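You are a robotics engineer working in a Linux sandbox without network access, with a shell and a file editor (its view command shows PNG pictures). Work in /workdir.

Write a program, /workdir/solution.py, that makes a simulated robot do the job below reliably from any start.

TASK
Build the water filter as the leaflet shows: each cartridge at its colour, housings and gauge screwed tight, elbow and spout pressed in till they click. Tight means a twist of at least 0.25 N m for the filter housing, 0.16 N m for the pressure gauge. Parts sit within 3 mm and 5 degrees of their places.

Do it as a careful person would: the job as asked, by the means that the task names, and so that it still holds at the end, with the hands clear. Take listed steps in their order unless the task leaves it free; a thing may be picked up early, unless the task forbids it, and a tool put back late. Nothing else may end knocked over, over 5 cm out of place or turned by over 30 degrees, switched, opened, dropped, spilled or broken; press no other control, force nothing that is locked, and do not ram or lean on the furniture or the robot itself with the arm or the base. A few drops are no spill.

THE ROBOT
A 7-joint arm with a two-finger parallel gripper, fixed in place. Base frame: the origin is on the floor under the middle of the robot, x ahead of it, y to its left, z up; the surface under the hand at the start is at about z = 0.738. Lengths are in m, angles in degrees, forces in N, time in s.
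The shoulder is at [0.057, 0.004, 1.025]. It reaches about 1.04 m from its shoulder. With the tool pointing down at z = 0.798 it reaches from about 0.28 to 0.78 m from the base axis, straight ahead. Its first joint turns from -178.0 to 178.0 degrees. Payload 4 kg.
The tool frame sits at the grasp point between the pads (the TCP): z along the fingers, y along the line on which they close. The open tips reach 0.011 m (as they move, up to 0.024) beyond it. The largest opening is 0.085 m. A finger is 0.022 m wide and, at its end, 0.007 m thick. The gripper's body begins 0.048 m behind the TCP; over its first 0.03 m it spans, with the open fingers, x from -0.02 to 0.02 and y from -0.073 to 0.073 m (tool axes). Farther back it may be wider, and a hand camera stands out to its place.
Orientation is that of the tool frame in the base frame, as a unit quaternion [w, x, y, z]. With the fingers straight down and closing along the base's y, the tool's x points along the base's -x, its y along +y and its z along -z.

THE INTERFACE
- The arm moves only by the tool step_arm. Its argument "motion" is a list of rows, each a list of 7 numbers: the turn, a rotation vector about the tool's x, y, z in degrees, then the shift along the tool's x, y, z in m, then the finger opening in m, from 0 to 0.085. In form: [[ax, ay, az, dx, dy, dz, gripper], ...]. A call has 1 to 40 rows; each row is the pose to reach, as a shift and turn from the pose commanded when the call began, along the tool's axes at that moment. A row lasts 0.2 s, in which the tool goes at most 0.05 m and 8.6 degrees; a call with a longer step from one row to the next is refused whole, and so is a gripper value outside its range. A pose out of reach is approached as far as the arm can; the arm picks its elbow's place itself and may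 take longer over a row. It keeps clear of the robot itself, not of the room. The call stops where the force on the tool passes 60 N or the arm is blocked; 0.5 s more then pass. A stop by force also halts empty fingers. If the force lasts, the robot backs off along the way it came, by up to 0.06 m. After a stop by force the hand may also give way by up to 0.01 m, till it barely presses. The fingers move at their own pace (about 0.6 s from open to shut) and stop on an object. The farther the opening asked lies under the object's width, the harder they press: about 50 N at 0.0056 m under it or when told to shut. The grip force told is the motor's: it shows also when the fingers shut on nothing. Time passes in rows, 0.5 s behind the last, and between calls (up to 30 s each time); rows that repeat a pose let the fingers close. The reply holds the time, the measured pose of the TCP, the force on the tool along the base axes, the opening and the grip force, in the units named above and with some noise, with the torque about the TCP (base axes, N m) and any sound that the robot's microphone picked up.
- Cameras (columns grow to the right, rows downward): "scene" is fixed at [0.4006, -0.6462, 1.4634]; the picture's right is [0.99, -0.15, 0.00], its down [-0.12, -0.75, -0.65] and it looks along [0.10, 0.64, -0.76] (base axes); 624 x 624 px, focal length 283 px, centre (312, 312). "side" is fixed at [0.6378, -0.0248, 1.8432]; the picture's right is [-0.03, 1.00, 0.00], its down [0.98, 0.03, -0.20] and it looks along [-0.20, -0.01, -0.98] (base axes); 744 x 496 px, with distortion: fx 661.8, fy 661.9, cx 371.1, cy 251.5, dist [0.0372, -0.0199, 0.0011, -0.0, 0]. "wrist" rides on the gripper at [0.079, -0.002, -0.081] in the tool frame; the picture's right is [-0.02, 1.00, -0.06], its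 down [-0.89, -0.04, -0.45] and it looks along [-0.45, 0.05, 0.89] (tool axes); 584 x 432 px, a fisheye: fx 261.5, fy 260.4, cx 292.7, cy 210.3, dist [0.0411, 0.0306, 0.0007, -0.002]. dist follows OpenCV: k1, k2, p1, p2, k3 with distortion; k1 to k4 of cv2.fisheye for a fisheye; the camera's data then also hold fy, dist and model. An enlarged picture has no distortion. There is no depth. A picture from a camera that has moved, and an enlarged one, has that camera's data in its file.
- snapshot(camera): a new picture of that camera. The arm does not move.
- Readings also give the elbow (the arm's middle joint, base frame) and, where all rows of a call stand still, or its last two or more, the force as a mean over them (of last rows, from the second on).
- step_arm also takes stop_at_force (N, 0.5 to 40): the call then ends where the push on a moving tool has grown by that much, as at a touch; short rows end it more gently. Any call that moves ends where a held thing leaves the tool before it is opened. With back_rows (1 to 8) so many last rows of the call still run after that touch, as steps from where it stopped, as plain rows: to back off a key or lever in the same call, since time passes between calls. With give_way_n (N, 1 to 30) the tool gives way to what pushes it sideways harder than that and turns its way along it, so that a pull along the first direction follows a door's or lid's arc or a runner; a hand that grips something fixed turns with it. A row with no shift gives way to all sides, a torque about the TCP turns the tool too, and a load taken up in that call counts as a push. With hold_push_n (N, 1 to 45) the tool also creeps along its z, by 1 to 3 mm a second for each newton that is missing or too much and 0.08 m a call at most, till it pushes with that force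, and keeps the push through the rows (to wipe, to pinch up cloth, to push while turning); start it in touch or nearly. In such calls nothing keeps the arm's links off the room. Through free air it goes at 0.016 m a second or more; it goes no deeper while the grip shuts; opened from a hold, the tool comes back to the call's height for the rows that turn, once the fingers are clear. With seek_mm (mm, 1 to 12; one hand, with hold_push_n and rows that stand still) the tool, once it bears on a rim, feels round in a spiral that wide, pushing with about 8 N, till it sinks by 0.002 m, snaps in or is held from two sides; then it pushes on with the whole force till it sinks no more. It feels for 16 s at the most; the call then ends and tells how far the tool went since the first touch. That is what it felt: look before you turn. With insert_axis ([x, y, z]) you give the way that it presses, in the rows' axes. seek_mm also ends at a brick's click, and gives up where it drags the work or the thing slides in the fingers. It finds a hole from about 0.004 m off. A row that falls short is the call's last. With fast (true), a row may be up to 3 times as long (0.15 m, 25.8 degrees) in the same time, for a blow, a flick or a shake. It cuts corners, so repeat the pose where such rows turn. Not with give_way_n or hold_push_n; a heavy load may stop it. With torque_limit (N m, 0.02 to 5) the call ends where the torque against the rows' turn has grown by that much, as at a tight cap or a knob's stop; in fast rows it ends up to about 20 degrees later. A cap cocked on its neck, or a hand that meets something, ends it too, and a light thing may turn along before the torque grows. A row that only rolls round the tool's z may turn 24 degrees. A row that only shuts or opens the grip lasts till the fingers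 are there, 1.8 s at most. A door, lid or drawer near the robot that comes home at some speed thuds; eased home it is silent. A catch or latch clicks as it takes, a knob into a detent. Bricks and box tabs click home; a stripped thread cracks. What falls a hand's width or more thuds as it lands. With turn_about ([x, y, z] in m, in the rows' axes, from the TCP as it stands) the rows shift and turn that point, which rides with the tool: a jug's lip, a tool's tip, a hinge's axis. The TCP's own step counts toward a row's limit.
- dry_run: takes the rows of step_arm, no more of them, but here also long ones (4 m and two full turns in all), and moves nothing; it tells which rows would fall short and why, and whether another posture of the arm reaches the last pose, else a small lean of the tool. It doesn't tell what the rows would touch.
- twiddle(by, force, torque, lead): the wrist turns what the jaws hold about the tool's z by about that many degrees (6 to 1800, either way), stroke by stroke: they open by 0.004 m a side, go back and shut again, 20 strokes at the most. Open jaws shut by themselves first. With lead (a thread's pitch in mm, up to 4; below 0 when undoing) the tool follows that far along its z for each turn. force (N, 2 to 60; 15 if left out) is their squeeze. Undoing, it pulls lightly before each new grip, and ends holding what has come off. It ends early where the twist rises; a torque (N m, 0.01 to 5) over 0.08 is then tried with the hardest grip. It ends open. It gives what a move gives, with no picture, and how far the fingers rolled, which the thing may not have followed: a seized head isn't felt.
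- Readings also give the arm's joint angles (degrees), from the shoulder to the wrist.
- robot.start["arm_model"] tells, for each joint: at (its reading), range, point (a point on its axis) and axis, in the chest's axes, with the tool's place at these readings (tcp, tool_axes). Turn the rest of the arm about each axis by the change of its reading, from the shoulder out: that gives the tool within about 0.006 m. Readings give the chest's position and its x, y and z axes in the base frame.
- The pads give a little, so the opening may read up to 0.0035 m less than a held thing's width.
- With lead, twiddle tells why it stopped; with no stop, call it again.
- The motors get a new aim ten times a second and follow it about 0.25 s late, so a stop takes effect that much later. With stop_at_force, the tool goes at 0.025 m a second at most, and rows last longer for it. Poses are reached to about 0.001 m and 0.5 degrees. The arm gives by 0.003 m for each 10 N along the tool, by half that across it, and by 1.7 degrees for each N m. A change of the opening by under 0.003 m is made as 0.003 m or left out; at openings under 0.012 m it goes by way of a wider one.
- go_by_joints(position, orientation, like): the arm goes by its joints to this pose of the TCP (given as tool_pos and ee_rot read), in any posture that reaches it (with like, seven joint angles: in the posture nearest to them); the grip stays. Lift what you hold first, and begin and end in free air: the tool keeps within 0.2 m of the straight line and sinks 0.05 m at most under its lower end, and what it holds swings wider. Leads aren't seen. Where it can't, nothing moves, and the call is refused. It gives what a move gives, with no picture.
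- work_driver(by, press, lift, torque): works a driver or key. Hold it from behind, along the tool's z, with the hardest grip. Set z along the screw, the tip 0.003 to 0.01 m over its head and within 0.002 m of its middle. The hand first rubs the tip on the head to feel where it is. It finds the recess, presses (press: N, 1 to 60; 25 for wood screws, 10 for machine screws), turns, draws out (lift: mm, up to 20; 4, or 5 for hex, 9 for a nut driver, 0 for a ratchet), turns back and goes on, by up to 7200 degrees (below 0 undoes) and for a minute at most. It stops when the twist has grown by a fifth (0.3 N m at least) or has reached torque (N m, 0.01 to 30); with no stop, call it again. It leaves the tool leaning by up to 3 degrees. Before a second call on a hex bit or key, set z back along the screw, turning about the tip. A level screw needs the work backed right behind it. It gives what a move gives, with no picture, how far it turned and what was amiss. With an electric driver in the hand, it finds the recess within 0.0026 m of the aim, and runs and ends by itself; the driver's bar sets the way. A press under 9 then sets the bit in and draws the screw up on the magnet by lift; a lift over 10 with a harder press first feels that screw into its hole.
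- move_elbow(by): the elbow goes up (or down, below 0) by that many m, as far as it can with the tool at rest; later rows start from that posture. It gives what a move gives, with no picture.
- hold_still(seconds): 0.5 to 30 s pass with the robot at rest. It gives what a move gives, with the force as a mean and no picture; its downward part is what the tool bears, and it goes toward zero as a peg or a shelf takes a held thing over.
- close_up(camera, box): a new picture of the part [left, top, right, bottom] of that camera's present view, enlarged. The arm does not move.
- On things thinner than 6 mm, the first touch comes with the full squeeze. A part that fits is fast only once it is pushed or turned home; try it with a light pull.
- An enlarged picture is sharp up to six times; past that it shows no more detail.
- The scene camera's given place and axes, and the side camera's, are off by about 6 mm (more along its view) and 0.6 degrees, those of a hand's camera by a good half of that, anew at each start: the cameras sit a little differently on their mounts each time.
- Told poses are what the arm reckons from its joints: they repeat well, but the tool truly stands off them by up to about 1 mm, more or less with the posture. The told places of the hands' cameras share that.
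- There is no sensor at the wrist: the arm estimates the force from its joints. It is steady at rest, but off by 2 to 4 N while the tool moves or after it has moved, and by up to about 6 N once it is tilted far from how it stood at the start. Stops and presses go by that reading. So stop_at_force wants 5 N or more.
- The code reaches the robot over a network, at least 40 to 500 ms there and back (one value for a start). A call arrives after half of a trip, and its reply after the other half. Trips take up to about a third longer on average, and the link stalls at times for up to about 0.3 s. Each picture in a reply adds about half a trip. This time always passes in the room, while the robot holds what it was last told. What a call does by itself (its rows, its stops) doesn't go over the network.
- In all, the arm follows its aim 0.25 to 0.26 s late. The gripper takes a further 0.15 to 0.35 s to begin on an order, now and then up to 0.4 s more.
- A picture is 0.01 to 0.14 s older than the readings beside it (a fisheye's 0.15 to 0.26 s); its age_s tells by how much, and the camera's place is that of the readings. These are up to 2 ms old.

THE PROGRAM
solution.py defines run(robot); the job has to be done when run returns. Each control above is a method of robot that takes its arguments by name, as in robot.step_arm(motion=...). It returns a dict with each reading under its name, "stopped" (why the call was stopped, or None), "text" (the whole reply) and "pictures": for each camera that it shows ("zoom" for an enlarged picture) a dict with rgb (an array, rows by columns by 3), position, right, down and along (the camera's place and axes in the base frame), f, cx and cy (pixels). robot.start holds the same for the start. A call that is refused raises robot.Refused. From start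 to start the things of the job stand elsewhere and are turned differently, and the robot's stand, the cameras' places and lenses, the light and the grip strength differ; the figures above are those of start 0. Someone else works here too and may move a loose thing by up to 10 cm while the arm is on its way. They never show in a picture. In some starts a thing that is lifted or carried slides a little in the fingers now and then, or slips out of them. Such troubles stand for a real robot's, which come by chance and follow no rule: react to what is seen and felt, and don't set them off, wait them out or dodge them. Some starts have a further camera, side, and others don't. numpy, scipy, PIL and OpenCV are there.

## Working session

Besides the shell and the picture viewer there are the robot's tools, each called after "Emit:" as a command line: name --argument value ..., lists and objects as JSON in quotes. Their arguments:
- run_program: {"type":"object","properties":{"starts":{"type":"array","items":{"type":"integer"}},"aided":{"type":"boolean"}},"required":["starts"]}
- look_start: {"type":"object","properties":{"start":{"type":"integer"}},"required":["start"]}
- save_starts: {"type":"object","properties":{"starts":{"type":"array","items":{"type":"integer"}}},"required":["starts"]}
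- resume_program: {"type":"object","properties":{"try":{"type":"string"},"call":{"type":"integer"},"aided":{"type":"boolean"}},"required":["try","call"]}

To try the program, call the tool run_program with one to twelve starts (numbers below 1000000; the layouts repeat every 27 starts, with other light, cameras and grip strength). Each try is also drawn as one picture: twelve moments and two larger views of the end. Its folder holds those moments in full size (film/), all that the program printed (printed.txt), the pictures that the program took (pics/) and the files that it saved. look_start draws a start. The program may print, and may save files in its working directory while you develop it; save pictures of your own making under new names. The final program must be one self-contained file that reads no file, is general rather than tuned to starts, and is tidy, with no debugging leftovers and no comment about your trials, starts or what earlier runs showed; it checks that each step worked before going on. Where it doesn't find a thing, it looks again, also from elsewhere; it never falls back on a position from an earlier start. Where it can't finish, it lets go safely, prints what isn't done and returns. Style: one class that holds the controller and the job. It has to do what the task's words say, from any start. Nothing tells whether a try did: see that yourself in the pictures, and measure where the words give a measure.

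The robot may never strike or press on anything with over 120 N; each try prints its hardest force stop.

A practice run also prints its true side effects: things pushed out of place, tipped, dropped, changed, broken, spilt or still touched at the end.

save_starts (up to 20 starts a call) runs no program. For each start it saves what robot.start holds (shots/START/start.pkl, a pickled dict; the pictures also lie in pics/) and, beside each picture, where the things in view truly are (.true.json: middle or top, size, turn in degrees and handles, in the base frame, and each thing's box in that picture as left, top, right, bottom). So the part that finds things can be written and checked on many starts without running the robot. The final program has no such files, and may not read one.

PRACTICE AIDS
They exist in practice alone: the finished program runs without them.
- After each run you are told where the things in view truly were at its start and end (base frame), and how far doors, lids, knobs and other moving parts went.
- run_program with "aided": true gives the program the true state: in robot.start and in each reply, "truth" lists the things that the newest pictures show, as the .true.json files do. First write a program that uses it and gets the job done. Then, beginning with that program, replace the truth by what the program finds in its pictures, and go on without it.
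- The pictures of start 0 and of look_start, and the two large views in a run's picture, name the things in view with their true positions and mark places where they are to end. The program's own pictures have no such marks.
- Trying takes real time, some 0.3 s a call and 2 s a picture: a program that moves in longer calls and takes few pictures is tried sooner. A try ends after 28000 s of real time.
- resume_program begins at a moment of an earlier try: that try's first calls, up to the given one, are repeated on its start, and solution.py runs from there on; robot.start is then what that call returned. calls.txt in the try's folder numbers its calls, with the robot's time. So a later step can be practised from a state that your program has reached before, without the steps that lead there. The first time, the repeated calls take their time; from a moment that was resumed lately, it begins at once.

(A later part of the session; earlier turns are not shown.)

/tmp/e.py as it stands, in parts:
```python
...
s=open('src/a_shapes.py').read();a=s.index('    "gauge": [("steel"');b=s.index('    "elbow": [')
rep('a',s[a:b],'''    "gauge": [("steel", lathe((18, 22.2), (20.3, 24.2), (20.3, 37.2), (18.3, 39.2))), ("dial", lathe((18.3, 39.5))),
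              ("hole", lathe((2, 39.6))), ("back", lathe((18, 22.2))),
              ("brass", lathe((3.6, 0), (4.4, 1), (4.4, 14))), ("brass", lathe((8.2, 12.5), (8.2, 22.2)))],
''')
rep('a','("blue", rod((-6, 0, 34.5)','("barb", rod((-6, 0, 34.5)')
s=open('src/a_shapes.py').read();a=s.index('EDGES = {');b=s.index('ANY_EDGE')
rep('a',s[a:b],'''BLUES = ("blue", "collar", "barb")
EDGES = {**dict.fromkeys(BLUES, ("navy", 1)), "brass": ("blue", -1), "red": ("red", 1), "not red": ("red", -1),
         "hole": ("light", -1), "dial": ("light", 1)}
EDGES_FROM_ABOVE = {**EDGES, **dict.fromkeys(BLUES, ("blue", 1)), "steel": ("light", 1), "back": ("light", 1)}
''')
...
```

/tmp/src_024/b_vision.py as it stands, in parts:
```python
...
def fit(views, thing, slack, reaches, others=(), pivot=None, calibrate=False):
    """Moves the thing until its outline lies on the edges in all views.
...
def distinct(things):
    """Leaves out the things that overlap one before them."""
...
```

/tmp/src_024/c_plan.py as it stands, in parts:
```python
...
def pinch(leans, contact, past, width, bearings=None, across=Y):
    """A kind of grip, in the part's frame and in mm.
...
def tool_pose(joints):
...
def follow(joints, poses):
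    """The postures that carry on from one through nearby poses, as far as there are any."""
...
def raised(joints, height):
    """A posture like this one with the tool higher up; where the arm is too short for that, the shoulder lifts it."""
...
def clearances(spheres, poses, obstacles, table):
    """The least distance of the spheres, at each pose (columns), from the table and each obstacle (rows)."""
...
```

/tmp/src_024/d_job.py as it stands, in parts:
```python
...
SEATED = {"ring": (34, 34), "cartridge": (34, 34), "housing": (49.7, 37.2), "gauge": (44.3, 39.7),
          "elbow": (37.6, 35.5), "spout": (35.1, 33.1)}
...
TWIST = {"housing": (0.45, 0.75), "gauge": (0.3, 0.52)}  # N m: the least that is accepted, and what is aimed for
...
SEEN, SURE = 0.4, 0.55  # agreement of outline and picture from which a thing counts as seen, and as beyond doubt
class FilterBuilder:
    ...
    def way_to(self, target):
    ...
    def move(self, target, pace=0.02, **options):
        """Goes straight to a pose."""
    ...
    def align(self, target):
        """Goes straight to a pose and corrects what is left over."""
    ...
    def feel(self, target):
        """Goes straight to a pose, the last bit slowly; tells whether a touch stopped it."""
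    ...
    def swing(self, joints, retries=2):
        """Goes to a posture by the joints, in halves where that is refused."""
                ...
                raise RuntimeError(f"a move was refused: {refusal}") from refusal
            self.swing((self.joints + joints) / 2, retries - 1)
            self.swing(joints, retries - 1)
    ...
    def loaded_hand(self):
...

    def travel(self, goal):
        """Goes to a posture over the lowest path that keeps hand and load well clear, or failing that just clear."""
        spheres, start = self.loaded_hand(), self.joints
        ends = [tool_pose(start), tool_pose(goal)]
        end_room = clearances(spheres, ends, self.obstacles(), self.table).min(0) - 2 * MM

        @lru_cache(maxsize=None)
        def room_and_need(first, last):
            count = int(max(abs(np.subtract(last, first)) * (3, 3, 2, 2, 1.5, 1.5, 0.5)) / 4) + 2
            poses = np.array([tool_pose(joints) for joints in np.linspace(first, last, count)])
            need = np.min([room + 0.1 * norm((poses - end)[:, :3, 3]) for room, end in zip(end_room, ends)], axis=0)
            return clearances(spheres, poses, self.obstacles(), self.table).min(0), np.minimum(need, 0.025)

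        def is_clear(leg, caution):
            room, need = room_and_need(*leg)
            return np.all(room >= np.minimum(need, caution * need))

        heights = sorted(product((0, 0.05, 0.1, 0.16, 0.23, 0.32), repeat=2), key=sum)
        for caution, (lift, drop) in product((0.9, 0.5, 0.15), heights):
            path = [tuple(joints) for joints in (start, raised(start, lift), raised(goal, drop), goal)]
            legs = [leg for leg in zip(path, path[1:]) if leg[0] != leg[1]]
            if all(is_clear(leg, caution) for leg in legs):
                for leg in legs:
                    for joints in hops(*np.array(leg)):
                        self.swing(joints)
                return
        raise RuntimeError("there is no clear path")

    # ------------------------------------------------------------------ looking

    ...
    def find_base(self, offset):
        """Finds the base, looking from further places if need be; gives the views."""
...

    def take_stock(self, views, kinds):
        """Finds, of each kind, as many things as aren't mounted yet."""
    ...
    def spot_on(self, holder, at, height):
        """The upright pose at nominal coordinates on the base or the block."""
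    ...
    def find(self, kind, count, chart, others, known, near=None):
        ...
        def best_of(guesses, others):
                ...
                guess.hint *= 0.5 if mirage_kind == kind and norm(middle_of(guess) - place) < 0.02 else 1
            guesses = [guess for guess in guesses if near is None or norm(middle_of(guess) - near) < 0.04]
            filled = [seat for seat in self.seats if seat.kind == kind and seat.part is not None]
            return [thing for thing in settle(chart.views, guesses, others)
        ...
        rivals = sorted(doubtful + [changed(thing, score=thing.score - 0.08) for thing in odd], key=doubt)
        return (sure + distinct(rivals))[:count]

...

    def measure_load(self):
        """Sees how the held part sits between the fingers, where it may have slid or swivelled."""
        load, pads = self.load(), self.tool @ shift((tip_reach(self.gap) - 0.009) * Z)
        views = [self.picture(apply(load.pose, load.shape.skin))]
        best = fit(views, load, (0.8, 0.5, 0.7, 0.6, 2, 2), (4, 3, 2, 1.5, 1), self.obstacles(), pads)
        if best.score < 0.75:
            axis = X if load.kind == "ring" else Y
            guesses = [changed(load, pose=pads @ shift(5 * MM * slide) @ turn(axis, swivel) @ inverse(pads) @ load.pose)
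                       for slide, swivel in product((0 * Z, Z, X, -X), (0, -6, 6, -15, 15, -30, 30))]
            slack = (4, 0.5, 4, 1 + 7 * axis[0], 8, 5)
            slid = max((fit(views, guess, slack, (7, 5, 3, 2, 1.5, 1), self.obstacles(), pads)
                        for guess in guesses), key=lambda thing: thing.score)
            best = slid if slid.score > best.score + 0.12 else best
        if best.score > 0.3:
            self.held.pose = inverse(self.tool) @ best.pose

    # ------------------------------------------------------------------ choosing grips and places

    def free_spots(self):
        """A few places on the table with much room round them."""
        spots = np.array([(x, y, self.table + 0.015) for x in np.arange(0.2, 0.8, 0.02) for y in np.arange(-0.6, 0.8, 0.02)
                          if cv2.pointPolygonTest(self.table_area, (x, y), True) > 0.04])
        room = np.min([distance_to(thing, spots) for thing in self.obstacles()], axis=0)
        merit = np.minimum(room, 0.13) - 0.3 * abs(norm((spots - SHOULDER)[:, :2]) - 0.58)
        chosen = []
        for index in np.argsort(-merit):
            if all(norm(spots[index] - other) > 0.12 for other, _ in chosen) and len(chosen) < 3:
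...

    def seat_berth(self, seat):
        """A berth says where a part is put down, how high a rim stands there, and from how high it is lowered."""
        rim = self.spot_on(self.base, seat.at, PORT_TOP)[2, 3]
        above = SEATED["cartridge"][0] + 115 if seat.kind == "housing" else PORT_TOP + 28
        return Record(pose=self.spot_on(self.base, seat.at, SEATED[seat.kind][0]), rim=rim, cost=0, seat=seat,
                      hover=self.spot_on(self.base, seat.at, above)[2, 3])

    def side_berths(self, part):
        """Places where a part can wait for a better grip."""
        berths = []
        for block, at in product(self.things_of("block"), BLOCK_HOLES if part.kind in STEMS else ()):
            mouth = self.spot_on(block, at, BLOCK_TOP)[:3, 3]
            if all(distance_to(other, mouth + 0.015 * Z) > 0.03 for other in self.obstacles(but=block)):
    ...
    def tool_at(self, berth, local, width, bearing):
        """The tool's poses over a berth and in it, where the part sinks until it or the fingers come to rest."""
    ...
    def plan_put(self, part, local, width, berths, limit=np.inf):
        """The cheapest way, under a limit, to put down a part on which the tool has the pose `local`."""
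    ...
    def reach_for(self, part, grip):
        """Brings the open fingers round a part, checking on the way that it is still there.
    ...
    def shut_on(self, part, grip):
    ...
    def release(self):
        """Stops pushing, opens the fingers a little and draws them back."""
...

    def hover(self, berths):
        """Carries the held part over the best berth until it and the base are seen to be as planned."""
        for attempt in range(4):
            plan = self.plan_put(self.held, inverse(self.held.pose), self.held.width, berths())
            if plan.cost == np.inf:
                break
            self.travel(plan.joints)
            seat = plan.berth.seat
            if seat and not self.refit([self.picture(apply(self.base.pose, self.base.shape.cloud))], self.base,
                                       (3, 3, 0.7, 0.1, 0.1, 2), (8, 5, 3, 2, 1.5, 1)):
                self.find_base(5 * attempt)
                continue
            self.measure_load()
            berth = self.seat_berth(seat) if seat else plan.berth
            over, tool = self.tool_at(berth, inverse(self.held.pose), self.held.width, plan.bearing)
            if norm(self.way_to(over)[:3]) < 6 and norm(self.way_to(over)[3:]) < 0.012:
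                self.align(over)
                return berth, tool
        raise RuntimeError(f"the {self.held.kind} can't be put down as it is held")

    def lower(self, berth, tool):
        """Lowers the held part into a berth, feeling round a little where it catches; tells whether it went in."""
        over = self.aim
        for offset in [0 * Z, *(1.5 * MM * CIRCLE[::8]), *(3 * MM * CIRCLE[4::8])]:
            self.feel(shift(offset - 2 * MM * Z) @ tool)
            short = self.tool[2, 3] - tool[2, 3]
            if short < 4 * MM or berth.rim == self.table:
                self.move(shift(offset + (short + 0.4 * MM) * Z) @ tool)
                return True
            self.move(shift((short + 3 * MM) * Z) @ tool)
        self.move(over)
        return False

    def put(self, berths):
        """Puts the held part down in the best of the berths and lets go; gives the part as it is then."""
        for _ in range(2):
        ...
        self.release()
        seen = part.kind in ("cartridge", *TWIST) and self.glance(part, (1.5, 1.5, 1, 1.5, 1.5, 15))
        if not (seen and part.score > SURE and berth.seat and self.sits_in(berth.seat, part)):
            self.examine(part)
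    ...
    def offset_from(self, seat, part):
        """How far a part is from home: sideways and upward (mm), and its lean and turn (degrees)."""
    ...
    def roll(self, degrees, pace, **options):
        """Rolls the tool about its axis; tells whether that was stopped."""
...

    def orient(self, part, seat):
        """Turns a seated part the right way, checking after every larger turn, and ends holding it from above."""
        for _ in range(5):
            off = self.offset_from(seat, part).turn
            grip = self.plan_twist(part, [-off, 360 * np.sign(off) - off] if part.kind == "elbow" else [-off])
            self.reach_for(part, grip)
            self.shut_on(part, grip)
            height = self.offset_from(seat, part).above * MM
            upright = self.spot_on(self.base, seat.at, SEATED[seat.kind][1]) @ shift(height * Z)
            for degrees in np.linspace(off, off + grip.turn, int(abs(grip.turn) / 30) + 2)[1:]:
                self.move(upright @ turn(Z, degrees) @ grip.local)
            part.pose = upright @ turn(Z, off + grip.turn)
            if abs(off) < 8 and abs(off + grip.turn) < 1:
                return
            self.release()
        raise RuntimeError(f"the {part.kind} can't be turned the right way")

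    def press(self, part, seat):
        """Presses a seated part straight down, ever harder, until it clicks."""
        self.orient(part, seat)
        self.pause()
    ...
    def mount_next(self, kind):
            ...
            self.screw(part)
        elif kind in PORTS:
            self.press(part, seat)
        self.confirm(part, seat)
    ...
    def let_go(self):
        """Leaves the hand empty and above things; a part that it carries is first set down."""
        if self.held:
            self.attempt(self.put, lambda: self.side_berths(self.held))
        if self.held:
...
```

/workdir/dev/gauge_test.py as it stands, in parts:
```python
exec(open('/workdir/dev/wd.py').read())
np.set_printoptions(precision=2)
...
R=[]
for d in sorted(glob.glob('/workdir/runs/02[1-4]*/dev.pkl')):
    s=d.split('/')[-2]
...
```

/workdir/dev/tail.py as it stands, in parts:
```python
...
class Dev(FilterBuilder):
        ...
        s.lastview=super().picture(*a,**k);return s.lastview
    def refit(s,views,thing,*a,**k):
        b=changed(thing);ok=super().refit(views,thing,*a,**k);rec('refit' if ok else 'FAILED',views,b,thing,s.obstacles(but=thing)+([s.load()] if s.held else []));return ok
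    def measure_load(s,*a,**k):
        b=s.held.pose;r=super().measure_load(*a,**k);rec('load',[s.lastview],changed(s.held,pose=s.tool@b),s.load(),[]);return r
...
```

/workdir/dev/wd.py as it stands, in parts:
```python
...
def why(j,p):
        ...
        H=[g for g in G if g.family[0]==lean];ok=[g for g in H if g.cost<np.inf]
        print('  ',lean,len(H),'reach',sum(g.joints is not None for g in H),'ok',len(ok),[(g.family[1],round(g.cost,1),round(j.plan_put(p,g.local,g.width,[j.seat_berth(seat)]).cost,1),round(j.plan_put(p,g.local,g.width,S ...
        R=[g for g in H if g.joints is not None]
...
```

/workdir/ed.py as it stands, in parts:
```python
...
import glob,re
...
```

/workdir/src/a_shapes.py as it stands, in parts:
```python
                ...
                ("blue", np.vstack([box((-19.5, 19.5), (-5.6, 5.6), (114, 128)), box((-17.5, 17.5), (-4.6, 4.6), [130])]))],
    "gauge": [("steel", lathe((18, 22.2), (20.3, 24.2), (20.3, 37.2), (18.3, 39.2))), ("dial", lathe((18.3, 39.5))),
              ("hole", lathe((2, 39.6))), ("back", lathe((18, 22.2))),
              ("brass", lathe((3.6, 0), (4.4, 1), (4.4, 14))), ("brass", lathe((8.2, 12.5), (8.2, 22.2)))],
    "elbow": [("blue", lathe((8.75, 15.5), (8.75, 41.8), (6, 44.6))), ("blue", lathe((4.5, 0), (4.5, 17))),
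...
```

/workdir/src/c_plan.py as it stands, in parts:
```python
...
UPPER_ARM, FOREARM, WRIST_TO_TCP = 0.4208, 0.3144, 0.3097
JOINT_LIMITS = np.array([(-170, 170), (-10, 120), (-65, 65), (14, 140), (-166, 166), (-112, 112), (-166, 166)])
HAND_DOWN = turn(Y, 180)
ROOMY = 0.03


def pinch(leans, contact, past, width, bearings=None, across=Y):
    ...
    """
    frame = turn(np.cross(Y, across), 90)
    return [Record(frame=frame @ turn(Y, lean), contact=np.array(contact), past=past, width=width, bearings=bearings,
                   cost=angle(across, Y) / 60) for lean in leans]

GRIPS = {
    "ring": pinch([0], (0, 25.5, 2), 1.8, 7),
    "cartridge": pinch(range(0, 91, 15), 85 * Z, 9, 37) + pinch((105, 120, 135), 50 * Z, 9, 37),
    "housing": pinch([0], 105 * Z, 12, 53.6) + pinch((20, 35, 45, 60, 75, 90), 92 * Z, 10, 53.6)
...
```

View /tmp/a.png

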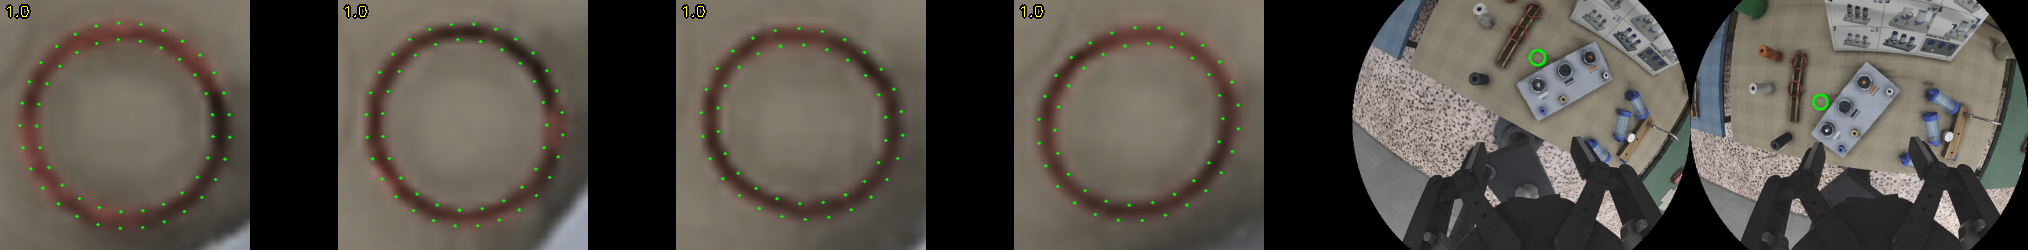

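```bash
cd /workdir
python - <<'E'
from ed import *
rep('a','''    "gauge": [("steel", lathe((18, 22.2), (20.3, 24.2), (20.3, 37.2), (18.3, 39.2))), ("dial", lathe((18.3, 39.5))),
              ("hole", lathe((2, 39.6))), ("back", lathe((18, 22.2))),
              ("brass", lathe((3.6, 0), (4.4, 1), (4.4, 14))), ("brass", lathe((8.2, 12.5), (8.2, 22.2)))],''','''    "gauge": [("steel", lathe((18, 22.2), (20.15, 24.2), (20.15, 38.7))), ("rim", lathe((20.15, 38.7))),
              ("dial", lathe((18.3, 38.9))), ("hole", lathe((1.8, 39))), ("back", lathe((18, 22.2))),
              ("brass", lathe((3.6, 0), (4.4, 1), (4.4, 14))), ("brass", lathe((8.5, 12.5), (8.5, 22.2)))],''')
rep('c','[(-170, 170), (-10, 120),','[(-93, 93), (-10, 120),')
rep('c','''ROOMY = 0.03
''','''ROOMY = 0.03
WORK_RADIUS = 0.85  # farther from the shoulder than this, there may be walls and things that aren't modelled
''')
rep('c','''    frame = turn(np.cross(Y, across), 90)
''','''    frame = turn(unit(np.cross(Y, across)), angle(Y, across))
''')
rep('c','''    "ring": pinch([0], (0, 25.5, 2), 1.8, 7),
''','''    "ring": [grip for tilt in (0, -25, 25) for grip in pinch([0], (0, 25.5, 2), 1.8, 7, across=turn(X, tilt)[:3, 1])],
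''')
rep('c','cost=angle(across, Y) / 60)','cost=min(angle(across, Y) / 10, 1.5))')
fn('c','hops','''
def halfway(start, end):
    """A posture about midway between two, in which the wrist isn't stretched straight."""
    return max((start + share * (end - start) for share in (0.5, 0.35, 0.65)), key=lambda joints: min(abs(joints[5]), 20))


def hops(start, end):
    """Cuts a move by the joints into pieces in which the tool neither dips nor swings wide."""
    track = np.array([tool_pose(joints)[:3, 3] for joints in np.linspace(start, end, 9)])
    dip = track[[0, -1], 2].min() - track[:, 2].min()
    if dip < 0.02 and norm(track - np.linspace(track[0], track[-1], 9)).max() < 0.13:
        return [end]
    return hops(start, halfway(start, end)) + hops(halfway(start, end), end)


def routes(start, goal):
    """Chains of postures from one to another: the low and direct ones first, then those with the arm drawn in."""
    middle = halfway(start, goal)
    detours = [[]] + [[np.r_[middle[0], shoulder, 0, 100, middle[4:]]] for shoulder in (32, 12)]
    heights = sorted(product((0, 0.05, 0.1, 0.16, 0.23, 0.32), repeat=2), key=sum)
    return [[start, raised(start, lift), *detour, raised(goal, drop), goal] for detour in detours for lift, drop in heights]


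def outreach(spheres, poses):
    """How far from the shoulder's upright axis the spheres get."""
    return max((norm((apply(pose, spheres[:, :3]) - SHOULDER)[:, :2]) + spheres[:, 3]).max() for pose in poses)
''')
rep('c','''    heights = sorted(product((0, 0.05, 0.1, 0.16, 0.23, 0.32), repeat=2), key=sum)
    return [[start, raised(start, lift), *detour, raised(goal, drop), goal] for detour in detours for lift, drop in heights]
''','''    heights = (0, 0.05, 0.1, 0.16, 0.23, 0.32)
    over_start, over_goal = ({height: raised(joints, height) for height in heights} for joints in (start, goal))
    return [[start, over_start[lift], *detour, over_goal[drop], goal]
            for detour in detours for lift, drop in sorted(product(heights, heights), key=sum)]
''')
rep('d','self.swing((self.joints + joints) / 2, retries - 1)','self.swing(halfway(self.joints, joints), retries - 1)')
fn('d','travel','''
    def travel(self, goal):
        """Goes to a posture over the lowest path that keeps hand and load well clear, or failing that just clear."""
        spheres, ends = self.loaded_hand(), [tool_pose(self.joints), tool_pose(goal)]
        end_room = clearances(spheres, ends, self.obstacles(), self.table).min(0) - 2 * MM
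        fence = max(WORK_RADIUS, outreach(spheres, ends) + 0.03)

        @lru_cache(maxsize=None)
        def room_and_need(first, last):
            count = int(max(abs(np.subtract(last, first)) * (3, 3, 2, 2, 1.5, 1.5, 0.5)) / 4) + 2
            poses = np.array([tool_pose(joints) for joints in np.linspace(first, last, count)])
            if outreach(spheres, poses) > fence:
                return -np.inf, 0
            need = np.min([room + 0.1 * norm((poses - end)[:, :3, 3]) for room, end in zip(end_room, ends)], axis=0)
            return clearances(spheres, poses, self.obstacles(), self.table).min(0), np.minimum(need, 0.025)

        def is_clear(leg, caution):
            room, need = room_and_need(*map(tuple, leg))
            return np.all(room >= np.minimum(need, caution * need))

        for caution, route in product((0.9, 0.5, 0.15), routes(self.joints, goal)):
            legs = [(first, last) for first, last in zip(route, route[1:]) if norm(last - first) > 0]
            if all(is_clear(leg, caution) for leg in legs):
                for leg in legs:
                    for joints in hops(*leg):
                        self.swing(joints)
                return
        raise RuntimeError("there is no clear path")
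''')
rep('d','''            guesses = [guess for guess in guesses if near is None or norm(middle_of(guess) - near) < 0.04]
''','''            guesses = [guess for guess in guesses if self.depth_in_area(middle_of(guess)) > -0.25
                       and (near is None or norm(middle_of(guess) - near) < 0.04)]
''')
rep('d','return (sure + distinct(rivals))[:count]','return distinct(sure + rivals)[:count]')
rep('d','''    def take_stock(self''','''    def depth_in_area(self, point):
        """How far a point lies inside the piece of the table that the kit was laid out on."""
        return 0 if self.table_area is None else cv2.pointPolygonTest(self.table_area, tuple(map(float, point[:2])), True)

    def take_stock(self''')
rep('d','if cv2.pointPolygonTest(self.table_area, (x, y), True) > 0.04])','if self.depth_in_area((x, y)) > 0.04])')
fn('d','refit','')
fn('d','glance','''
    def glance(self, thing, slack, reaches=(5, 3, 2, 1.5), least=SEEN):
        """Corrects a thing's pose by one view from where the hand is; tells whether that shows it near there."""
        others = self.obstacles(but=thing) + ([self.load()] if self.held else [])
        fitted = fit([self.picture(apply(thing.pose, thing.shape.cloud))], thing, slack, reaches, others)
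        if fitted.score > least:
            thing.pose, thing.score = fitted.pose, fitted.score
        return fitted.score > least

    def glance_at_base(self):
        return self.glance(self.base, (4, 4, 0.7, 0.1, 0.1, 2), (10, 7, 5, 3, 2, 1.5, 1), SURE)
''')
fn('d','measure_load','''
    def measure_load(self):
        """Sees how the held part sits between the fingers, where it may have slid or swivelled.

        One view tells little about depth, so a small shift along the line of sight isn't believed.
        """
        load, pads = self.load(), self.tool @ shift((tip_reach(self.gap) - 0.009) * Z)
        views, others = [self.picture(apply(load.pose, load.shape.skin))], self.obstacles()
        axis = X if load.kind == "ring" else Y

        def loose_fits(guesses, reaches):
            return sorted((fit(views, guess, (4, 0.5, 4, 1 + 7 * axis[0], 8, 5), reaches, others, pads) for guess in guesses),
                          key=lambda thing: -thing.score)

        best = fit(views, load, (0.8, 0.5, 0.7, 0.6, 2, 2), (4, 3, 2, 1.5, 1), others, pads)
        if best.score < 0.75:
            guesses = [changed(load, pose=pads @ turn(axis, swivel) @ shift(slide * MM) @ inverse(pads) @ load.pose)
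                       for slide, swivel in product(box((-12, -5, 0, 5, 12), [0], (0, 10)), (0, -10, 10, -25, 25))]
            slid = loose_fits(loose_fits(guesses, (7, 5, 3, 2))[:8], (4, 3, 2, 1.5, 1))[0]
            way, sight = apply(slid.pose @ inverse(load.pose), pads[:3, 3]) - pads[:3, 3], unit((pads - views[0].pose)[:3, 3])
            if norm(way) < 7 * MM:
                slid.pose = shift(-0.7 * (way @ sight) * sight) @ slid.pose
            best = slid if slid.score > best.score + 0.12 else best
        if best.score > 0.3:
            self.held.pose = inverse(self.tool) @ best.pose
''')
fn('d','hover','''
    def hover(self, berths):
        """Carries the held part over the best berth until it and the base are seen to be as planned.

        If the base has moved, or the hand hides it there, it is looked for from above.
        """
        looked = False
        for _ in range(5):
            plan = self.plan_put(self.held, inverse(self.held.pose), self.held.width, berths())
            if plan.cost == np.inf:
                break
            self.travel(plan.joints)
            seat = plan.berth.seat
            if seat and not self.glance_at_base() and not looked:
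                looked = self.find_base(0)
                continue
            self.measure_load()
            berth = self.seat_berth(seat) if seat else plan.berth
            over, tool = self.tool_at(berth, inverse(self.held.pose), self.held.width, plan.bearing)
            if norm(self.way_to(over)[:3]) < 6 and norm(self.way_to(over)[3:]) < 0.012:
                self.align(over)
                return berth, tool
        raise RuntimeError(f"the {self.held.kind} can't be put down as it is held")
''')
fn('d','lower','''
    def lower(self, berth, tool):
        """Lowers the held part into a berth, dabbing round in rings where it catches; tells whether it went in."""
        over, short = self.aim, None
        for offset in MM * np.vstack([0 * Z, 1.5 * CIRCLE[::8], 3 * CIRCLE[::4], 4.5 * CIRCLE[::3]]):
            if short:
                self.move(shift(offset + (short + 3 * MM) * Z) @ tool)
            self.feel(shift(offset - 2 * MM * Z) @ tool)
            short = self.tool[2, 3] - tool[2, 3]
            if short < 4 * MM or berth.rim == self.table:
                self.move(shift(offset + (short + 0.4 * MM) * Z) @ tool)
                return True
        self.move(over)
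        return False
''')
fn('d','seat_berth','''
    def seat_berth(self, seat):
        """A berth says where a part is put down, how high a rim stands there, and from how high it is lowered.

        Elbow and spout are let go a little early, lest they click before they are turned the right way.
        """
        rim = self.spot_on(self.base, seat.at, PORT_TOP)[2, 3]
        foot = SEATED[seat.kind][0] + 4 * (seat.kind not in ROUND)
        above = SEATED["cartridge"][0] + 115 if seat.kind == "housing" else PORT_TOP + 28
        return Record(pose=self.spot_on(self.base, seat.at, foot), rim=rim, cost=0, seat=seat,
                      hover=self.spot_on(self.base, seat.at, above)[2, 3])
''')
rep('d','''        seen = part.kind in ("cartridge", *TWIST) and self.glance(part, (1.5, 1.5, 1, 1.5, 1.5, 15))
        if not (seen and part.score > SURE and berth.seat''','''        seen = part.kind in ("cartridge", *TWIST) and self.glance(part, (1.5, 1.5, 1, 1.5, 1.5, 15), least=SURE)
        if not (seen and berth.seat''')
fn('d','orient','''
    def orient(self, part, seat):
        """Turns a seated part the right way, measuring it anew after every larger turn, and ends holding it."""
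        for _ in range(6):
            self.glance_at_base()
            off = self.offset_from(seat, part).turn
            grip = self.plan_twist(part, [-off, 360 * np.sign(off) - off] if part.kind == "elbow" else [-off])
            self.reach_for(part, grip)
            self.shut_on(part, grip)
            height = (self.offset_from(seat, part).above + 1) * MM
            upright = self.spot_on(self.base, seat.at, SEATED[seat.kind][1]) @ shift(height * Z)
            for degrees in np.linspace(off, off + grip.turn, int(abs(grip.turn) / 30) + 2)[1:]:
                self.move(upright @ turn(Z, degrees) @ grip.local)
            if abs(off) < 6 and abs(off + grip.turn) < 1:
                return
            part.pose = upright @ turn(Z, off + grip.turn)
            self.release()
            self.examine(part)
        raise RuntimeError(f"the {part.kind} can't be turned the right way")
''')
rep('d','''        elif kind in PORTS:
            self.press''','''        elif kind in PORTS and "snap" not in self.sounds:
            self.press''')
rep('d','''            self.refit([self.picture(apply(self.base.pose, self.base.shape.cloud))], self.base,
                       (5, 5, 0.7, 0.1, 0.1, 3), (12, 8, 5, 3, 2, 1.5, 1))
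''','''            self.glance_at_base()
''')
rep('d','''        if self.held:
            self.attempt(self.put, lambda''','''        self.attempt(self.pause)
        if self.held:
            self.attempt(self.put, lambda''')
rep('dev/tail.py','''    def refit(s,views,thing,*a,**k):
        b=changed(thing);ok=super().refit(views,thing,*a,**k);rec('refit' if ok else 'FAILED',views,''','''    def glance(s,thing,*a,**k):
        b=changed(thing);ok=super().glance(thing,*a,**k);rec('refit' if ok else 'FAILED',[s.lastview],''')
E
cat > /tmp/t7.py <<'E'
exec(open('/workdir/dev/wd.py').read())
np.set_printoptions(precision=1)
from functools import lru_cache
fits=lru_cache(None)(fits)
def one(s):
    out=[]
    for f in fits(s):
        if f['tag']!='load': continue
        r=fitrec(s,f['i']);v=r.views[0];b=r.before;c=[x for x in r.truth if b.kind in x['name']]
        if not c: continue
        x=min(c,key=lambda x:norm(middle_of(r.after)-x['centre']))
        class J(FilterBuilder):
            tool=v.tool;gap=v.gap
            def picture(s,*a): return v
            def obstacles(s): return []
        j=J.__new__(J);j.held=changed(b,pose=inverse(v.tool)@b.pose);t=time.time();j.measure_load();a=j.load();t=time.time()-t
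        e,e0=((middle_of(q)-x['centre'])@v.tool[:3,:3]*1e3 for q in(a,r.after))
        out.append((b.kind,e,e0,t))
        if norm(e-e0)>1.5: print(s,f['i'],b.kind,'new',e,'old',e0,round(angle(a.pose[:3,2],Z)),round(angle(r.after.pose[:3,2],Z)),x['tilt'],round(fit([v],a,(1,)*6,()).score,2),flush=True)
    return out
O=sum(pmap(one,[d.split('/')[-2] for d in sorted(glob.glob('/workdir/runs/02[1-4]*/dev.pkl'))]),[])
for k in PARTS: print(k,*[np.sqrt(np.mean([o[i]**2 for o in O if o[0]==k],0)) for i in(1,2)],round(max(o[3] for o in O if o[0]==k),1))
E
timeout 570 ./py /tmp/t7.py
```

```text
021_start9 27 elbow new [-0.6  1.3  2.1] old [-3.5  1.2  5.4] 5 4 7 0.54
021_start13 39 spout new [ 0.6 -0.1  1.8] old [ 2.4 -0.2  0.7] 3 1 3 0.68
022_start13 45 housing new [ 3.7 -0.9  0.8] old [ 1.4 -1.  -2.6] 86 90 91 0.25
022_start13 47 housing new [ 4.  -0.2  0.5] old [ 3.1 -0.5  2. ] 4 4 0 0.4
022_start13 68 housing new [-0.7  0.6  0.3] old [ 2.6 -0.2 -7.8] 90 84 90 0.77
022_start3 78 housing new [ 4.5 -0.4  0.5] old [ 0.6 -0.1 -0.5] 10 2 1 0.61
022_start3 96 gauge new [ 1.9  0.8 -1.2] old [ 0.2  0.8 -1. ] 7 0 6 0.63
023_start11 10 ring new [0.7 0.5 0.2] old [ 0.5  1.6 -1.1] 36 35 36 0.43
023_start12 20 ring new [-2.  -0.4  3.2] old [-4.6 -2.2 10.6] 28 25 28 0.52
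023_start14 10 ring new [ 0.8 -0.5 -1.3] old [-1.8 -0.6  2.5] 38 37 39 0.4
024_start34 31 cartridge new [-0.2  0.5 -1.3] old [ 1.3  0.5 -3. ] 1 1 0 0.7
024_start27 36 cartridge new [1.2 0.7 0.3] old [ 2.3  0.7 -0.9] 0 1 0 0.66
024_start34 68 housing new [-0.7 -0.8 18.8] old [ 0.5  0.2 -0.6] 23 1 1 0.6
024_start43 13 ring new [0.5 0.9 0.1] old [-0.8  0.6  2.2] 1 1 0 0.75
024_start44 86 housing new [-0.8  0.1  0.9] old [-0.8 -0.3  2.5] 1 4 1 0.55
024_start43 106 gauge new [ 1.9  0.5 -1.1] old [ 0.3  0.3 -1. ] 8 0 6 0.74
024_start49 17 ring new [-1.9 -0.5  3.4] old [ 3.4  2.6 -5.3] 6 1 7 0.84
024_start47 89 gauge new [ 1.8 -0.1  0.7] old [-0.6 -0.   3.6] 93 93 90 0.71
ring [0.7 0.6 0.8] [0.9 0.7 1.4] 0.5
cartridge [0.9 0.6 0.7] [0.9 0.6 0.9] 0.6
housing [1.3 0.6 2.6] [1.1 0.5 1.5] 0.6
gauge [1.3 0.5 1.6] [1.1 0.5 1.8] 1.1
elbow [0.7 0.6 0.8] [0.9 0.5 1.1] 0.4
spout [0.6 0.5 2.3] [0.9 0.4 2.1] 1.2
```

```bash
cd /workdir && cat >> dev/wd.py <<'E'
def remeasure(r):
    v=r.views[0];b=r.before
    class J(FilterBuilder):
        tool=v.tool;gap=v.gap
        def picture(s,*a): return v
        def obstacles(s): return []
    j=J.__new__(J);j.held=changed(b,pose=inverse(v.tool)@b.pose);j.measure_load();return j.load()
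def sc(v,t): return round(fit([v],t,(1,)*6,()).score,2)
E
cat > /tmp/t8.py <<'E'
exec(open('/workdir/dev/wd.py').read())
ims=[]
for s,i in (('024_start34',68),('022_start3',78),('022_start13',47),('024_start43',85)):
    r=fitrec(s,i);v=r.views[0];ims+=[label(cv2.resize(draw(v,[t]),(440,440)),f'{i} {sc(v,t)}') for t in (r.after,remeasure(r))]
mont(ims,4,'/tmp/a.png')
E
./py /tmp/t8.py
```

```text
(no output)
```

View /tmp/a.png

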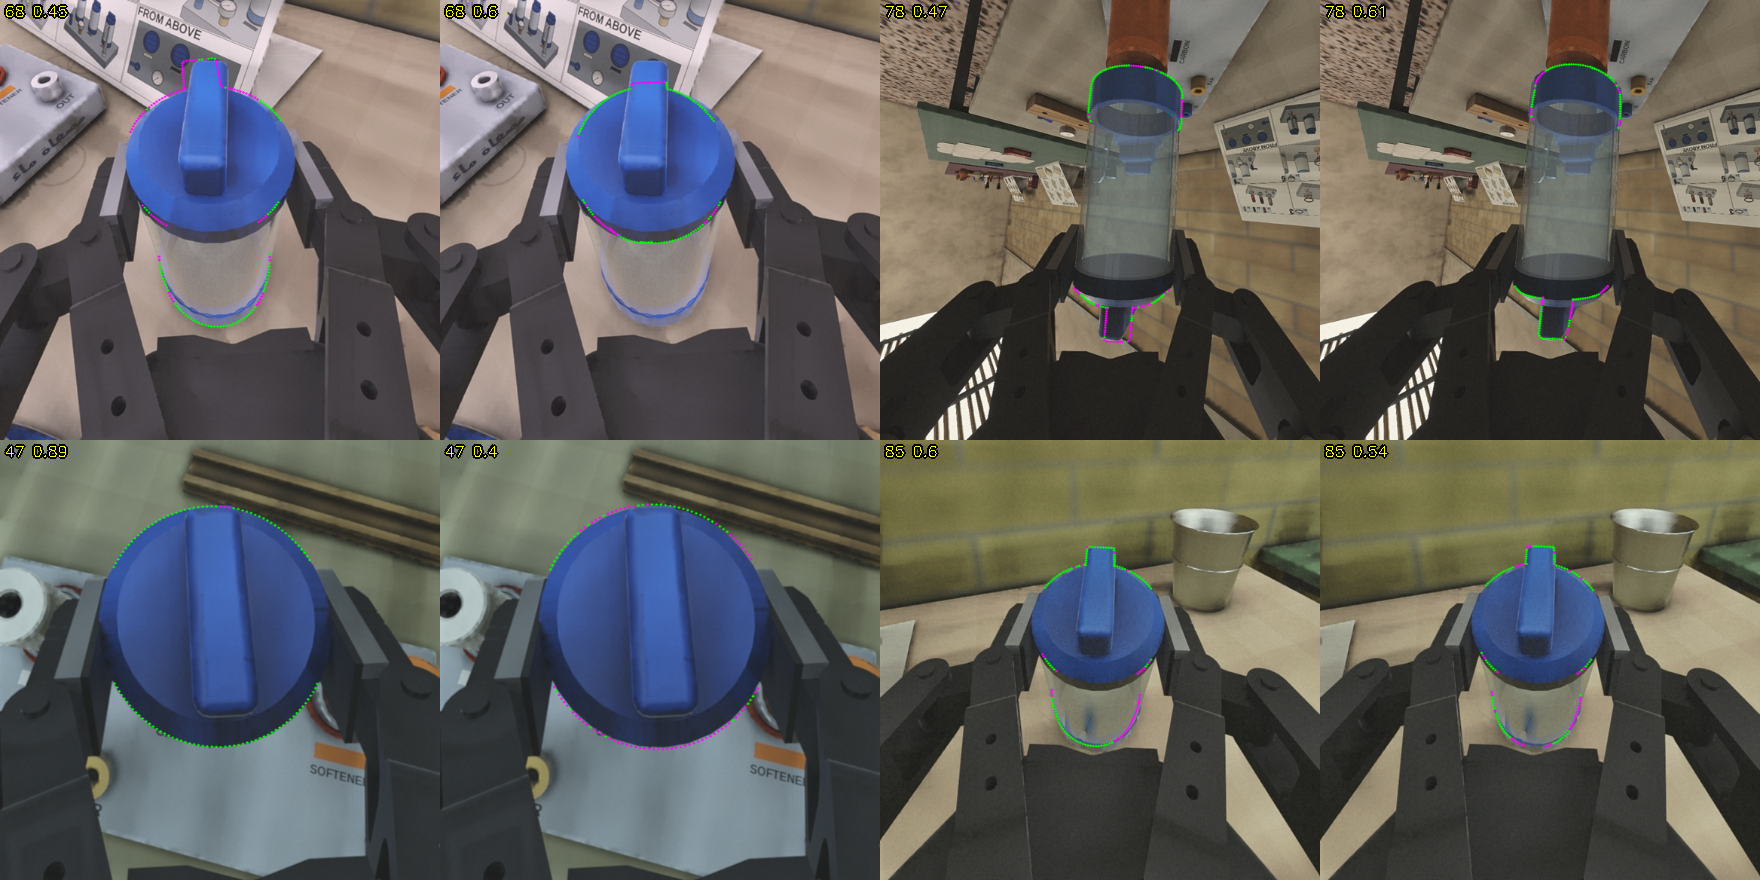

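```bash
cd /workdir && python - <<'E'
from ed import *
fn('d','measure_load','''
    def measure_load(self):
        """Sees how the held part sits between the fingers, where it may have slid or swivelled.

        One view tells little about depth, so a small shift along the line of sight is hardly believed.
        """
        load, pads = self.load(), self.tool @ shift((tip_reach(self.gap) - 0.009) * Z)
        views, others = [self.picture(apply(load.pose, load.shape.skin))], self.obstacles()
        axis = X if load.kind == "ring" else Y

        def slip(thing):
            return inverse(pads) @ thing.pose @ inverse(load.pose) @ pads

        def merit(thing):
            return thing.score - 0.004 * (norm(slip(thing)[:3, 3]) / MM + norm(rotation_vector(slip(thing))))

        def loose_fits(guesses, reaches):
            fits = [fit(views, guess, (4, 0.7, 4, 1 + 7 * axis[0], 8, 5), reaches, others, pads) for guess in guesses]
            return sorted(fits, key=merit, reverse=True)

        best = fit(views, load, (0.8, 0.7, 0.7, 0.8, 2, 3), (4, 3, 2, 1.5, 1), others, pads)
        if best.score < 0.75:
            guesses = [changed(load, pose=pads @ turn(axis, swivel) @ shift(slide * MM) @ inverse(pads) @ load.pose)
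                       for slide, swivel in product(box((-12, -5, 0, 5, 12), [0], (0, 10)), (0, -10, 10, -25, 25))]
            slid = loose_fits(loose_fits(guesses, (7, 5, 3, 2))[:8], (4, 3, 2, 1.5, 1))[0]
            way, sight = pads[:3, :3] @ slip(slid)[:3, 3], unit((pads - views[0].pose)[:3, 3])
            if merit(slid) > best.score + 0.1:
                best = changed(slid, pose=shift(-0.7 * (norm(way) < 7 * MM) * (way @ sight) * sight) @ slid.pose)
        if best.score > 0.3:
            self.held.pose = inverse(self.tool) @ best.pose
''')
E
timeout 570 ./py /tmp/t7.py; grep -h 'FAILED base' runs/024*/log.txt | cut -c1-150; cat dev/plan_test.py; cat dev/e16.py
```

```text
021_start24 29 elbow new [-1.   1.3  0.7] old [ 0.7  1.2 -0.5] 4 5 7 0.61
021_start13 39 spout new [ 0.7 -0.   1.8] old [ 2.4 -0.2  0.7] 3 1 3 0.69
021_start9 27 elbow new [-0.5  1.3  2. ] old [-3.5  1.2  5.4] 5 4 7 0.55
022_start13 47 housing new [ 2.   0.7 -1.6] old [ 3.1 -0.5  2. ] 1 4 0 0.51
022_start13 68 housing new [-0.7  0.6  0.3] old [ 2.6 -0.2 -7.8] 90 84 90 0.77
023_start11 10 ring new [-0.8  0.6  1.8] old [ 0.5  1.6 -1.1] 35 35 36 0.61
023_start12 20 ring new [-0.7 -0.4  1.7] old [-4.6 -2.2 10.6] 28 25 28 0.64
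023_start14 10 ring new [ 0.7 -0.4 -1.1] old [-1.8 -0.6  2.5] 38 37 39 0.41
024_start34 31 cartridge new [-0.2  0.5 -1.3] old [ 1.3  0.5 -3. ] 1 1 0 0.7
024_start43 13 ring new [ 0.5  1.2 -0. ] old [-0.8  0.6  2.2] 1 1 0 0.83
024_start43 106 gauge new [ 1.9  0.5 -1.1] old [ 0.3  0.3 -1. ] 8 0 6 0.74
024_start49 15 ring new [ 3.   1.1 -3.9] old [ 4.3  2.2 -5.6] 23 19 24 0.77
024_start47 89 gauge new [ 1.8 -0.2  0.6] old [-0.6 -0.   3.6] 93 93 90 0.73
ring [0.7 0.7 0.8] [0.9 0.7 1.4] 0.4
cartridge [0.9 0.6 0.7] [0.9 0.6 0.9] 0.5
housing [1.  0.5 0.9] [1.1 0.5 1.5] 0.5
gauge [1.3 0.5 1.6] [1.1 0.5 1.8] 1.0
elbow [0.7 0.6 0.7] [0.9 0.5 1.1] 0.3
spout [0.6 0.5 2.3] [0.9 0.4 2.1] 1.1
 667.0   #64 FAILED base sc 0.08 moved [0.0 0.0 0.0] [-0.0  0.0  0.0] err [-1.0 -0.5  1.2] tilt 0.1/0 yaw -4.6/-5.0
 704.2   #65 FAILED base sc 0.09 moved [0.0 0.0 0.0] [-0.0 -0.0  0.0] err [-0.4 -0.6  0.9] tilt 0.0/0 yaw -4.6/-5.0
 742.5   #66 FAILED base sc 0.08 moved [0.0 0.0 0.0] [0.0 0.0 0.0] err [-0.5 -0.7  0.9] tilt 0.0/0 yaw -4.6/-5.0
 779.5   #67 FAILED base sc 0.10 moved [0.0 0.0 0.0] [-0.0 -0.0  0.0] err [-0.6 -0.7  1.1] tilt 0.1/0 yaw -4.6/-5.0
 728.7   #62 FAILED base sc 0.18 moved [0.0 0.0 0.0] [-0.0  0.0 -0.0] err [-0.3 -0.3 -0.1] tilt 0.0/0 yaw -9.1/-9.0
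 765.8   #63 FAILED base sc 0.22 moved [0.0 0.0 0.0] [ 0.0 -0.0  0.0] err [ 0.3  0.0 -0.4] tilt 0.0/0 yaw -9.1/-9.0
 803.0   #64 FAILED base sc 0.25 moved [0.0 0.0 0.0] [-0.0 -0.0  0.0] err [ 0.5 -0.1 -0.4] tilt 0.0/0 yaw -9.1/-9.0
 839.8   #65 FAILED base sc 0.26 moved [0.0 0.0 0.0] [-0.0 -0.0 -0.0] err [ 0.4 -0.0 -0.4] tilt 0.0/0 yaw -9.0/-9.0
1360.8   #82 FAILED base sc 0.28 moved [0.0 0.0 0.0] [-0.0 -0.0 -0.0] err [ 0.3 -0.6  0.0] tilt 0.1/0 yaw 7.1/7.0
1399.3   #83 FAILED base sc 0.16 moved [0.0 0.0 0.0] [ 0.0  0.0 -0.0] err [ 0.4 -0.9 -0.9] tilt 0.1/0 yaw 7.1/7.0
1455.5   #84 FAILED base sc 0.18 moved [0.0 0.0 0.0] [-0.0 -0.0 -0.0] err [ 0.5 -0.8 -1.3] tilt 0.1/0 yaw 7.2/7.0
1494.7   #85 FAILED base sc 0.23 moved [0.0 0.0 0.0] [ 0.0 -0.0 -0.0] err [ 0.3 -0.9 -1.2] tilt 0.1/0 yaw 7.3/7.0
exec(open('/workdir/dev/wd.py').read())
def go(s):
    j=W(s);out=f'{s:2d}';t0=time.time()
    j.examine=lambda p:None;j.refit=lambda *a:None;j.picture=lambda *a:None
    for kind in PARTS:
        out+=' '+kind[:2].upper()
        while j.open_seats(kind) and j.things_of(kind):
            g,part=min(((j.plan_transfer(p,[j.seat_berth(j.seat_for(p))]),p) for p in j.things_of(kind)),key=lambda x:x[0].cost);seat=j.seat_for(part)
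            for k in range(4):
                B=[j.seat_berth(seat)]+j.side_berths(part);g=j.plan_transfer(part,B)
                if g.cost==np.inf: out+=' FAIL';break
                p=j.plan_put(part,g.local,g.width,B);out+=f" {angle(g.local[:3,2],-Z):.0f}{'u' if g.family[1] else ''}:{g.cost:.0f}"
                part.pose=p.berth.pose@turn(Z,p.bearing-heading(g.local[:,1]))
                if p.berth.seat: break
                out+=f'>{angle(part.pose[:3,2],Z):.0f}'
            if kind not in('ring','cartridge') and j.sits_in(seat,part):
                try:
                    for k in range(4):
                        off=j.offset_from(seat,part).turn;g=j.plan_twist(part,[-220] if kind in ROUND else [-off,360*np.sign(off)-off][:1+(kind=='elbow')]);out+=f'({g.turn:.0f})';part.pose=part.pose@turn(Z,g.turn)
                        if abs(j.offset_from(seat,part).turn)<1: break
                except RuntimeError: out+='(NOROOM)'
            part.pose=j.spot_on(j.base,seat.at,SEATED[kind][1]);j.confirm(part,seat)
    return out+f' {time.time()-t0:.0f}s'
print('\n'.join(pmap(go,list(map(int,sys.argv[1:])) or NEW+OLD)))
# first ring is hung on purpose
DEV.cnt=0
_lower=Dev.lower
def lower(s,berth,tool):
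    if s.held.kind=='ring' and berth.seat and DEV.cnt==0:
        DEV.cnt=1;tool=shift(-3*MM*unit((tool[:3,3]-berth.pose[:3,3])*(1,1,0)))@tool
    return _lower(s,berth,tool)
Dev.lower=lower
```

```bash
cd /workdir && python - <<'E'
from ed import *
rep('dev/plan_test.py','j.examine=lambda p:None;j.refit=lambda *a:None;','''def at(q): T=tool_pose(q);j.reading={**j.reading,'joint angles':q,'tool_pos':T[:3,3],'ee_rot':np.roll(Rotation.from_matrix(T[:3,:3]).as_quat(),1)};j.sw.append(q)
    j.swing=at;j.sw=[]
    j.examine=lambda p:None;j.glance=lambda *a:None;''')
rep('dev/plan_test.py','''                part.pose=p.berth''','''                j.things=[t for t in j.things if t is not part];j.held=changed(part,pose=inverse(g.local));at(follow(g.joints,[shift(.035*Z)@g.tool,g.tool][:1])[0] if follow(g.joints,[shift(.035*Z)@g.tool]) else g.joints);j.reading['finger_gap']=g.width;j.sw=[]
                try: j.travel(p.joints);out+='D'*any(q[3]==100 for q in j.sw)+(lambda z:f'h{z*100:.0f}'*int(z>.3))(max(tool_pose(q)[2,3] for q in j.sw)-j.table)
                except RuntimeError: out+='NOPATH'
                j.held=None;j.things.append(part)
                part.pose=p.berth''')
E
timeout 575 ./py dev/plan_test.py
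```

```text
 4 RI 0:2 0:2 0:2 CA 0u:0 15:0 15:1 HO 60u:3(-220) 75:3h30(-220) 90:3Dh33(-220) GA 0:1(-115) EL 60:4D(-113) SP 0u:0(0) 42s
 5 RI 0:2 0:2 0u:2 CA 0:0 15:0 30u:1 HO 0u:0h32(-220) 75:2h30(-220) 75:3h35(-220) GA 0:0(-220) EL 45u:3(-69) SP 25u:1(0) 44s
 7 RI 0:2 0u:2 0:2 CA 0:0 15u:1 30u:1 HO 45u:2h36(-220) 75:2h36(-220) 75u:3h36(-220) GA 0u:1(-201) EL 45u:4h36(111) SP 0u:1(-0) 43s
 9 RI 0:2 0:2 0u:3 CA 0u:0 15:0 45u:2 HO 60u:3h34(-220) 75:2h33(-220) 75u:2h39(-220) GA 30:1(-96) EL 60:4h31(-145) SP 0:0(-0) 43s
10 RI 0:2 0u:2 0:3 CA 0u:0 30u:1 30u:1 HO 75:3h31(-220) 90u:3h36(-220) 90:3Dh33(-220) GA 120u:10h35>90 45u:2Dh39(-220) EL 75:4(-68) SP 0:1(15) 43s
15 RI 0:2 0:2 0:3 CA 0u:0 15u:1 30u:1 HO 60u:2(-220) 60u:2h39(-220) 90u:3h33(-220) GA 0:0(-67) EL 45u:4(-115) SP 0:1h31(0) 43s
16 RI 0u:2 0u:2 0:2 CA 0u:0 0u:0 15:1 HO 60u:2h34(-220) 75:2h35(-220) 90:3Dh57(-220) GA 0:0(-191) EL 60:4(-70) SP 0:1(-0) 48s
18 RI 0u:2 0u:2 0:2 CA 0u:0 0:0 15u:1 HO 45u:2(-220) 75:2h39(-220) 20u:3NOPATH(-220) GA 120u:10>90 60u:2(-67) EL 45u:4(132)(9) SP 0u:0(-0) 47s
20 RI 0u:2 0:2 0:3 CA 0:0 0u:0 15u:1 HO 45u:2h48(-220) 60u:2h35(-220) 75u:3h35(-220) GA 120u:10D>90 75:4(-163) EL 75:5(156) SP 25u:1h38(-0) 47s
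22 RI 0u:2 0:2 0u:2 CA 0u:0 15:0 15:1 HO 35u:2(-220) 45u:2h33(-220) 75:2D(-220) GA 120u:10>90 60u:3(-57) EL 60u:4(-99) SP 25u:1(-30) 44s
23 RI 0:2 0u:2 0u:3 CA 0:0 0u:0 15u:1 HO 0u:0h32(-220) 60u:2h58(-220) 60u:3h36(-220) GA 0u:1(-105) EL 75:6D(-130) SP 25u:1(0) 52s
24 RI 0:2 0:2 0u:2 CA 0u:0 15u:1 30u:1 HO 75:2h34(-220) 75:2h30(-220) 90:3Dh37(-220) GA 120u:10>90 75:4(-115) EL 45u:3(8) SP 0:0(0) 46s
 1 RI 0:2 0:2 0:2 CA 0:0 0u:0 0:1 HO 45u:2h36(-220) 90u:3h30(-220) 45u:2Dh31(-220) GA 120u:11>90 60u:2h44(-210) EL 90:10>90 45u:3(141) SP 25u:1(0) 53s
 2 RI 0:2 0:2 0u:2 CA 0:0 15:0 15:1 HO 45u:2(-220) 45u:2h34(-220) 75:3D(-220) GA 45u:2(-201) EL 45u:4(94)(47) SP 0:0(-0) 43s
 3 RI 0:2 0:2 0u:2 CA 0:0 15:0 30u:1 HO 60u:2h36(-220) 75u:3h36(-220) 120:10>90 75u:3h42(-220) GA 0:0(-220) EL 60:5(-70) SP 0:1h33(-30) 45s
 8 RI 0:2 0:2 0:3 CA 0:0 15u:1 15u:1 HO 0u:0h31(-220) 45u:2(-220) 35u:2Dh38(-220) GA 30:2NOPATH(-191) EL 60u:4(-69) SP 0:1(-0) 46s
13 RI 0:2 0:2 0u:3 CA 0:0 0u:0 0:0 HO 20u:1(-220) 45u:2h34(-220) 75:2Dh32(-220) GA 0u:0(-201) EL 90u:10>90 45u:3(132)(9) SP 0:1(-0) 58s
17 RI 0u:2 0:3 0:3 CA 15:0 0:0 0u:0 HO 45u:2h36(-220) 45u:2(-220) 75:4(-220) GA 0:1(-124) EL 90:12>90 45u:3(86)(10) SP 0:0(0) 49s
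```

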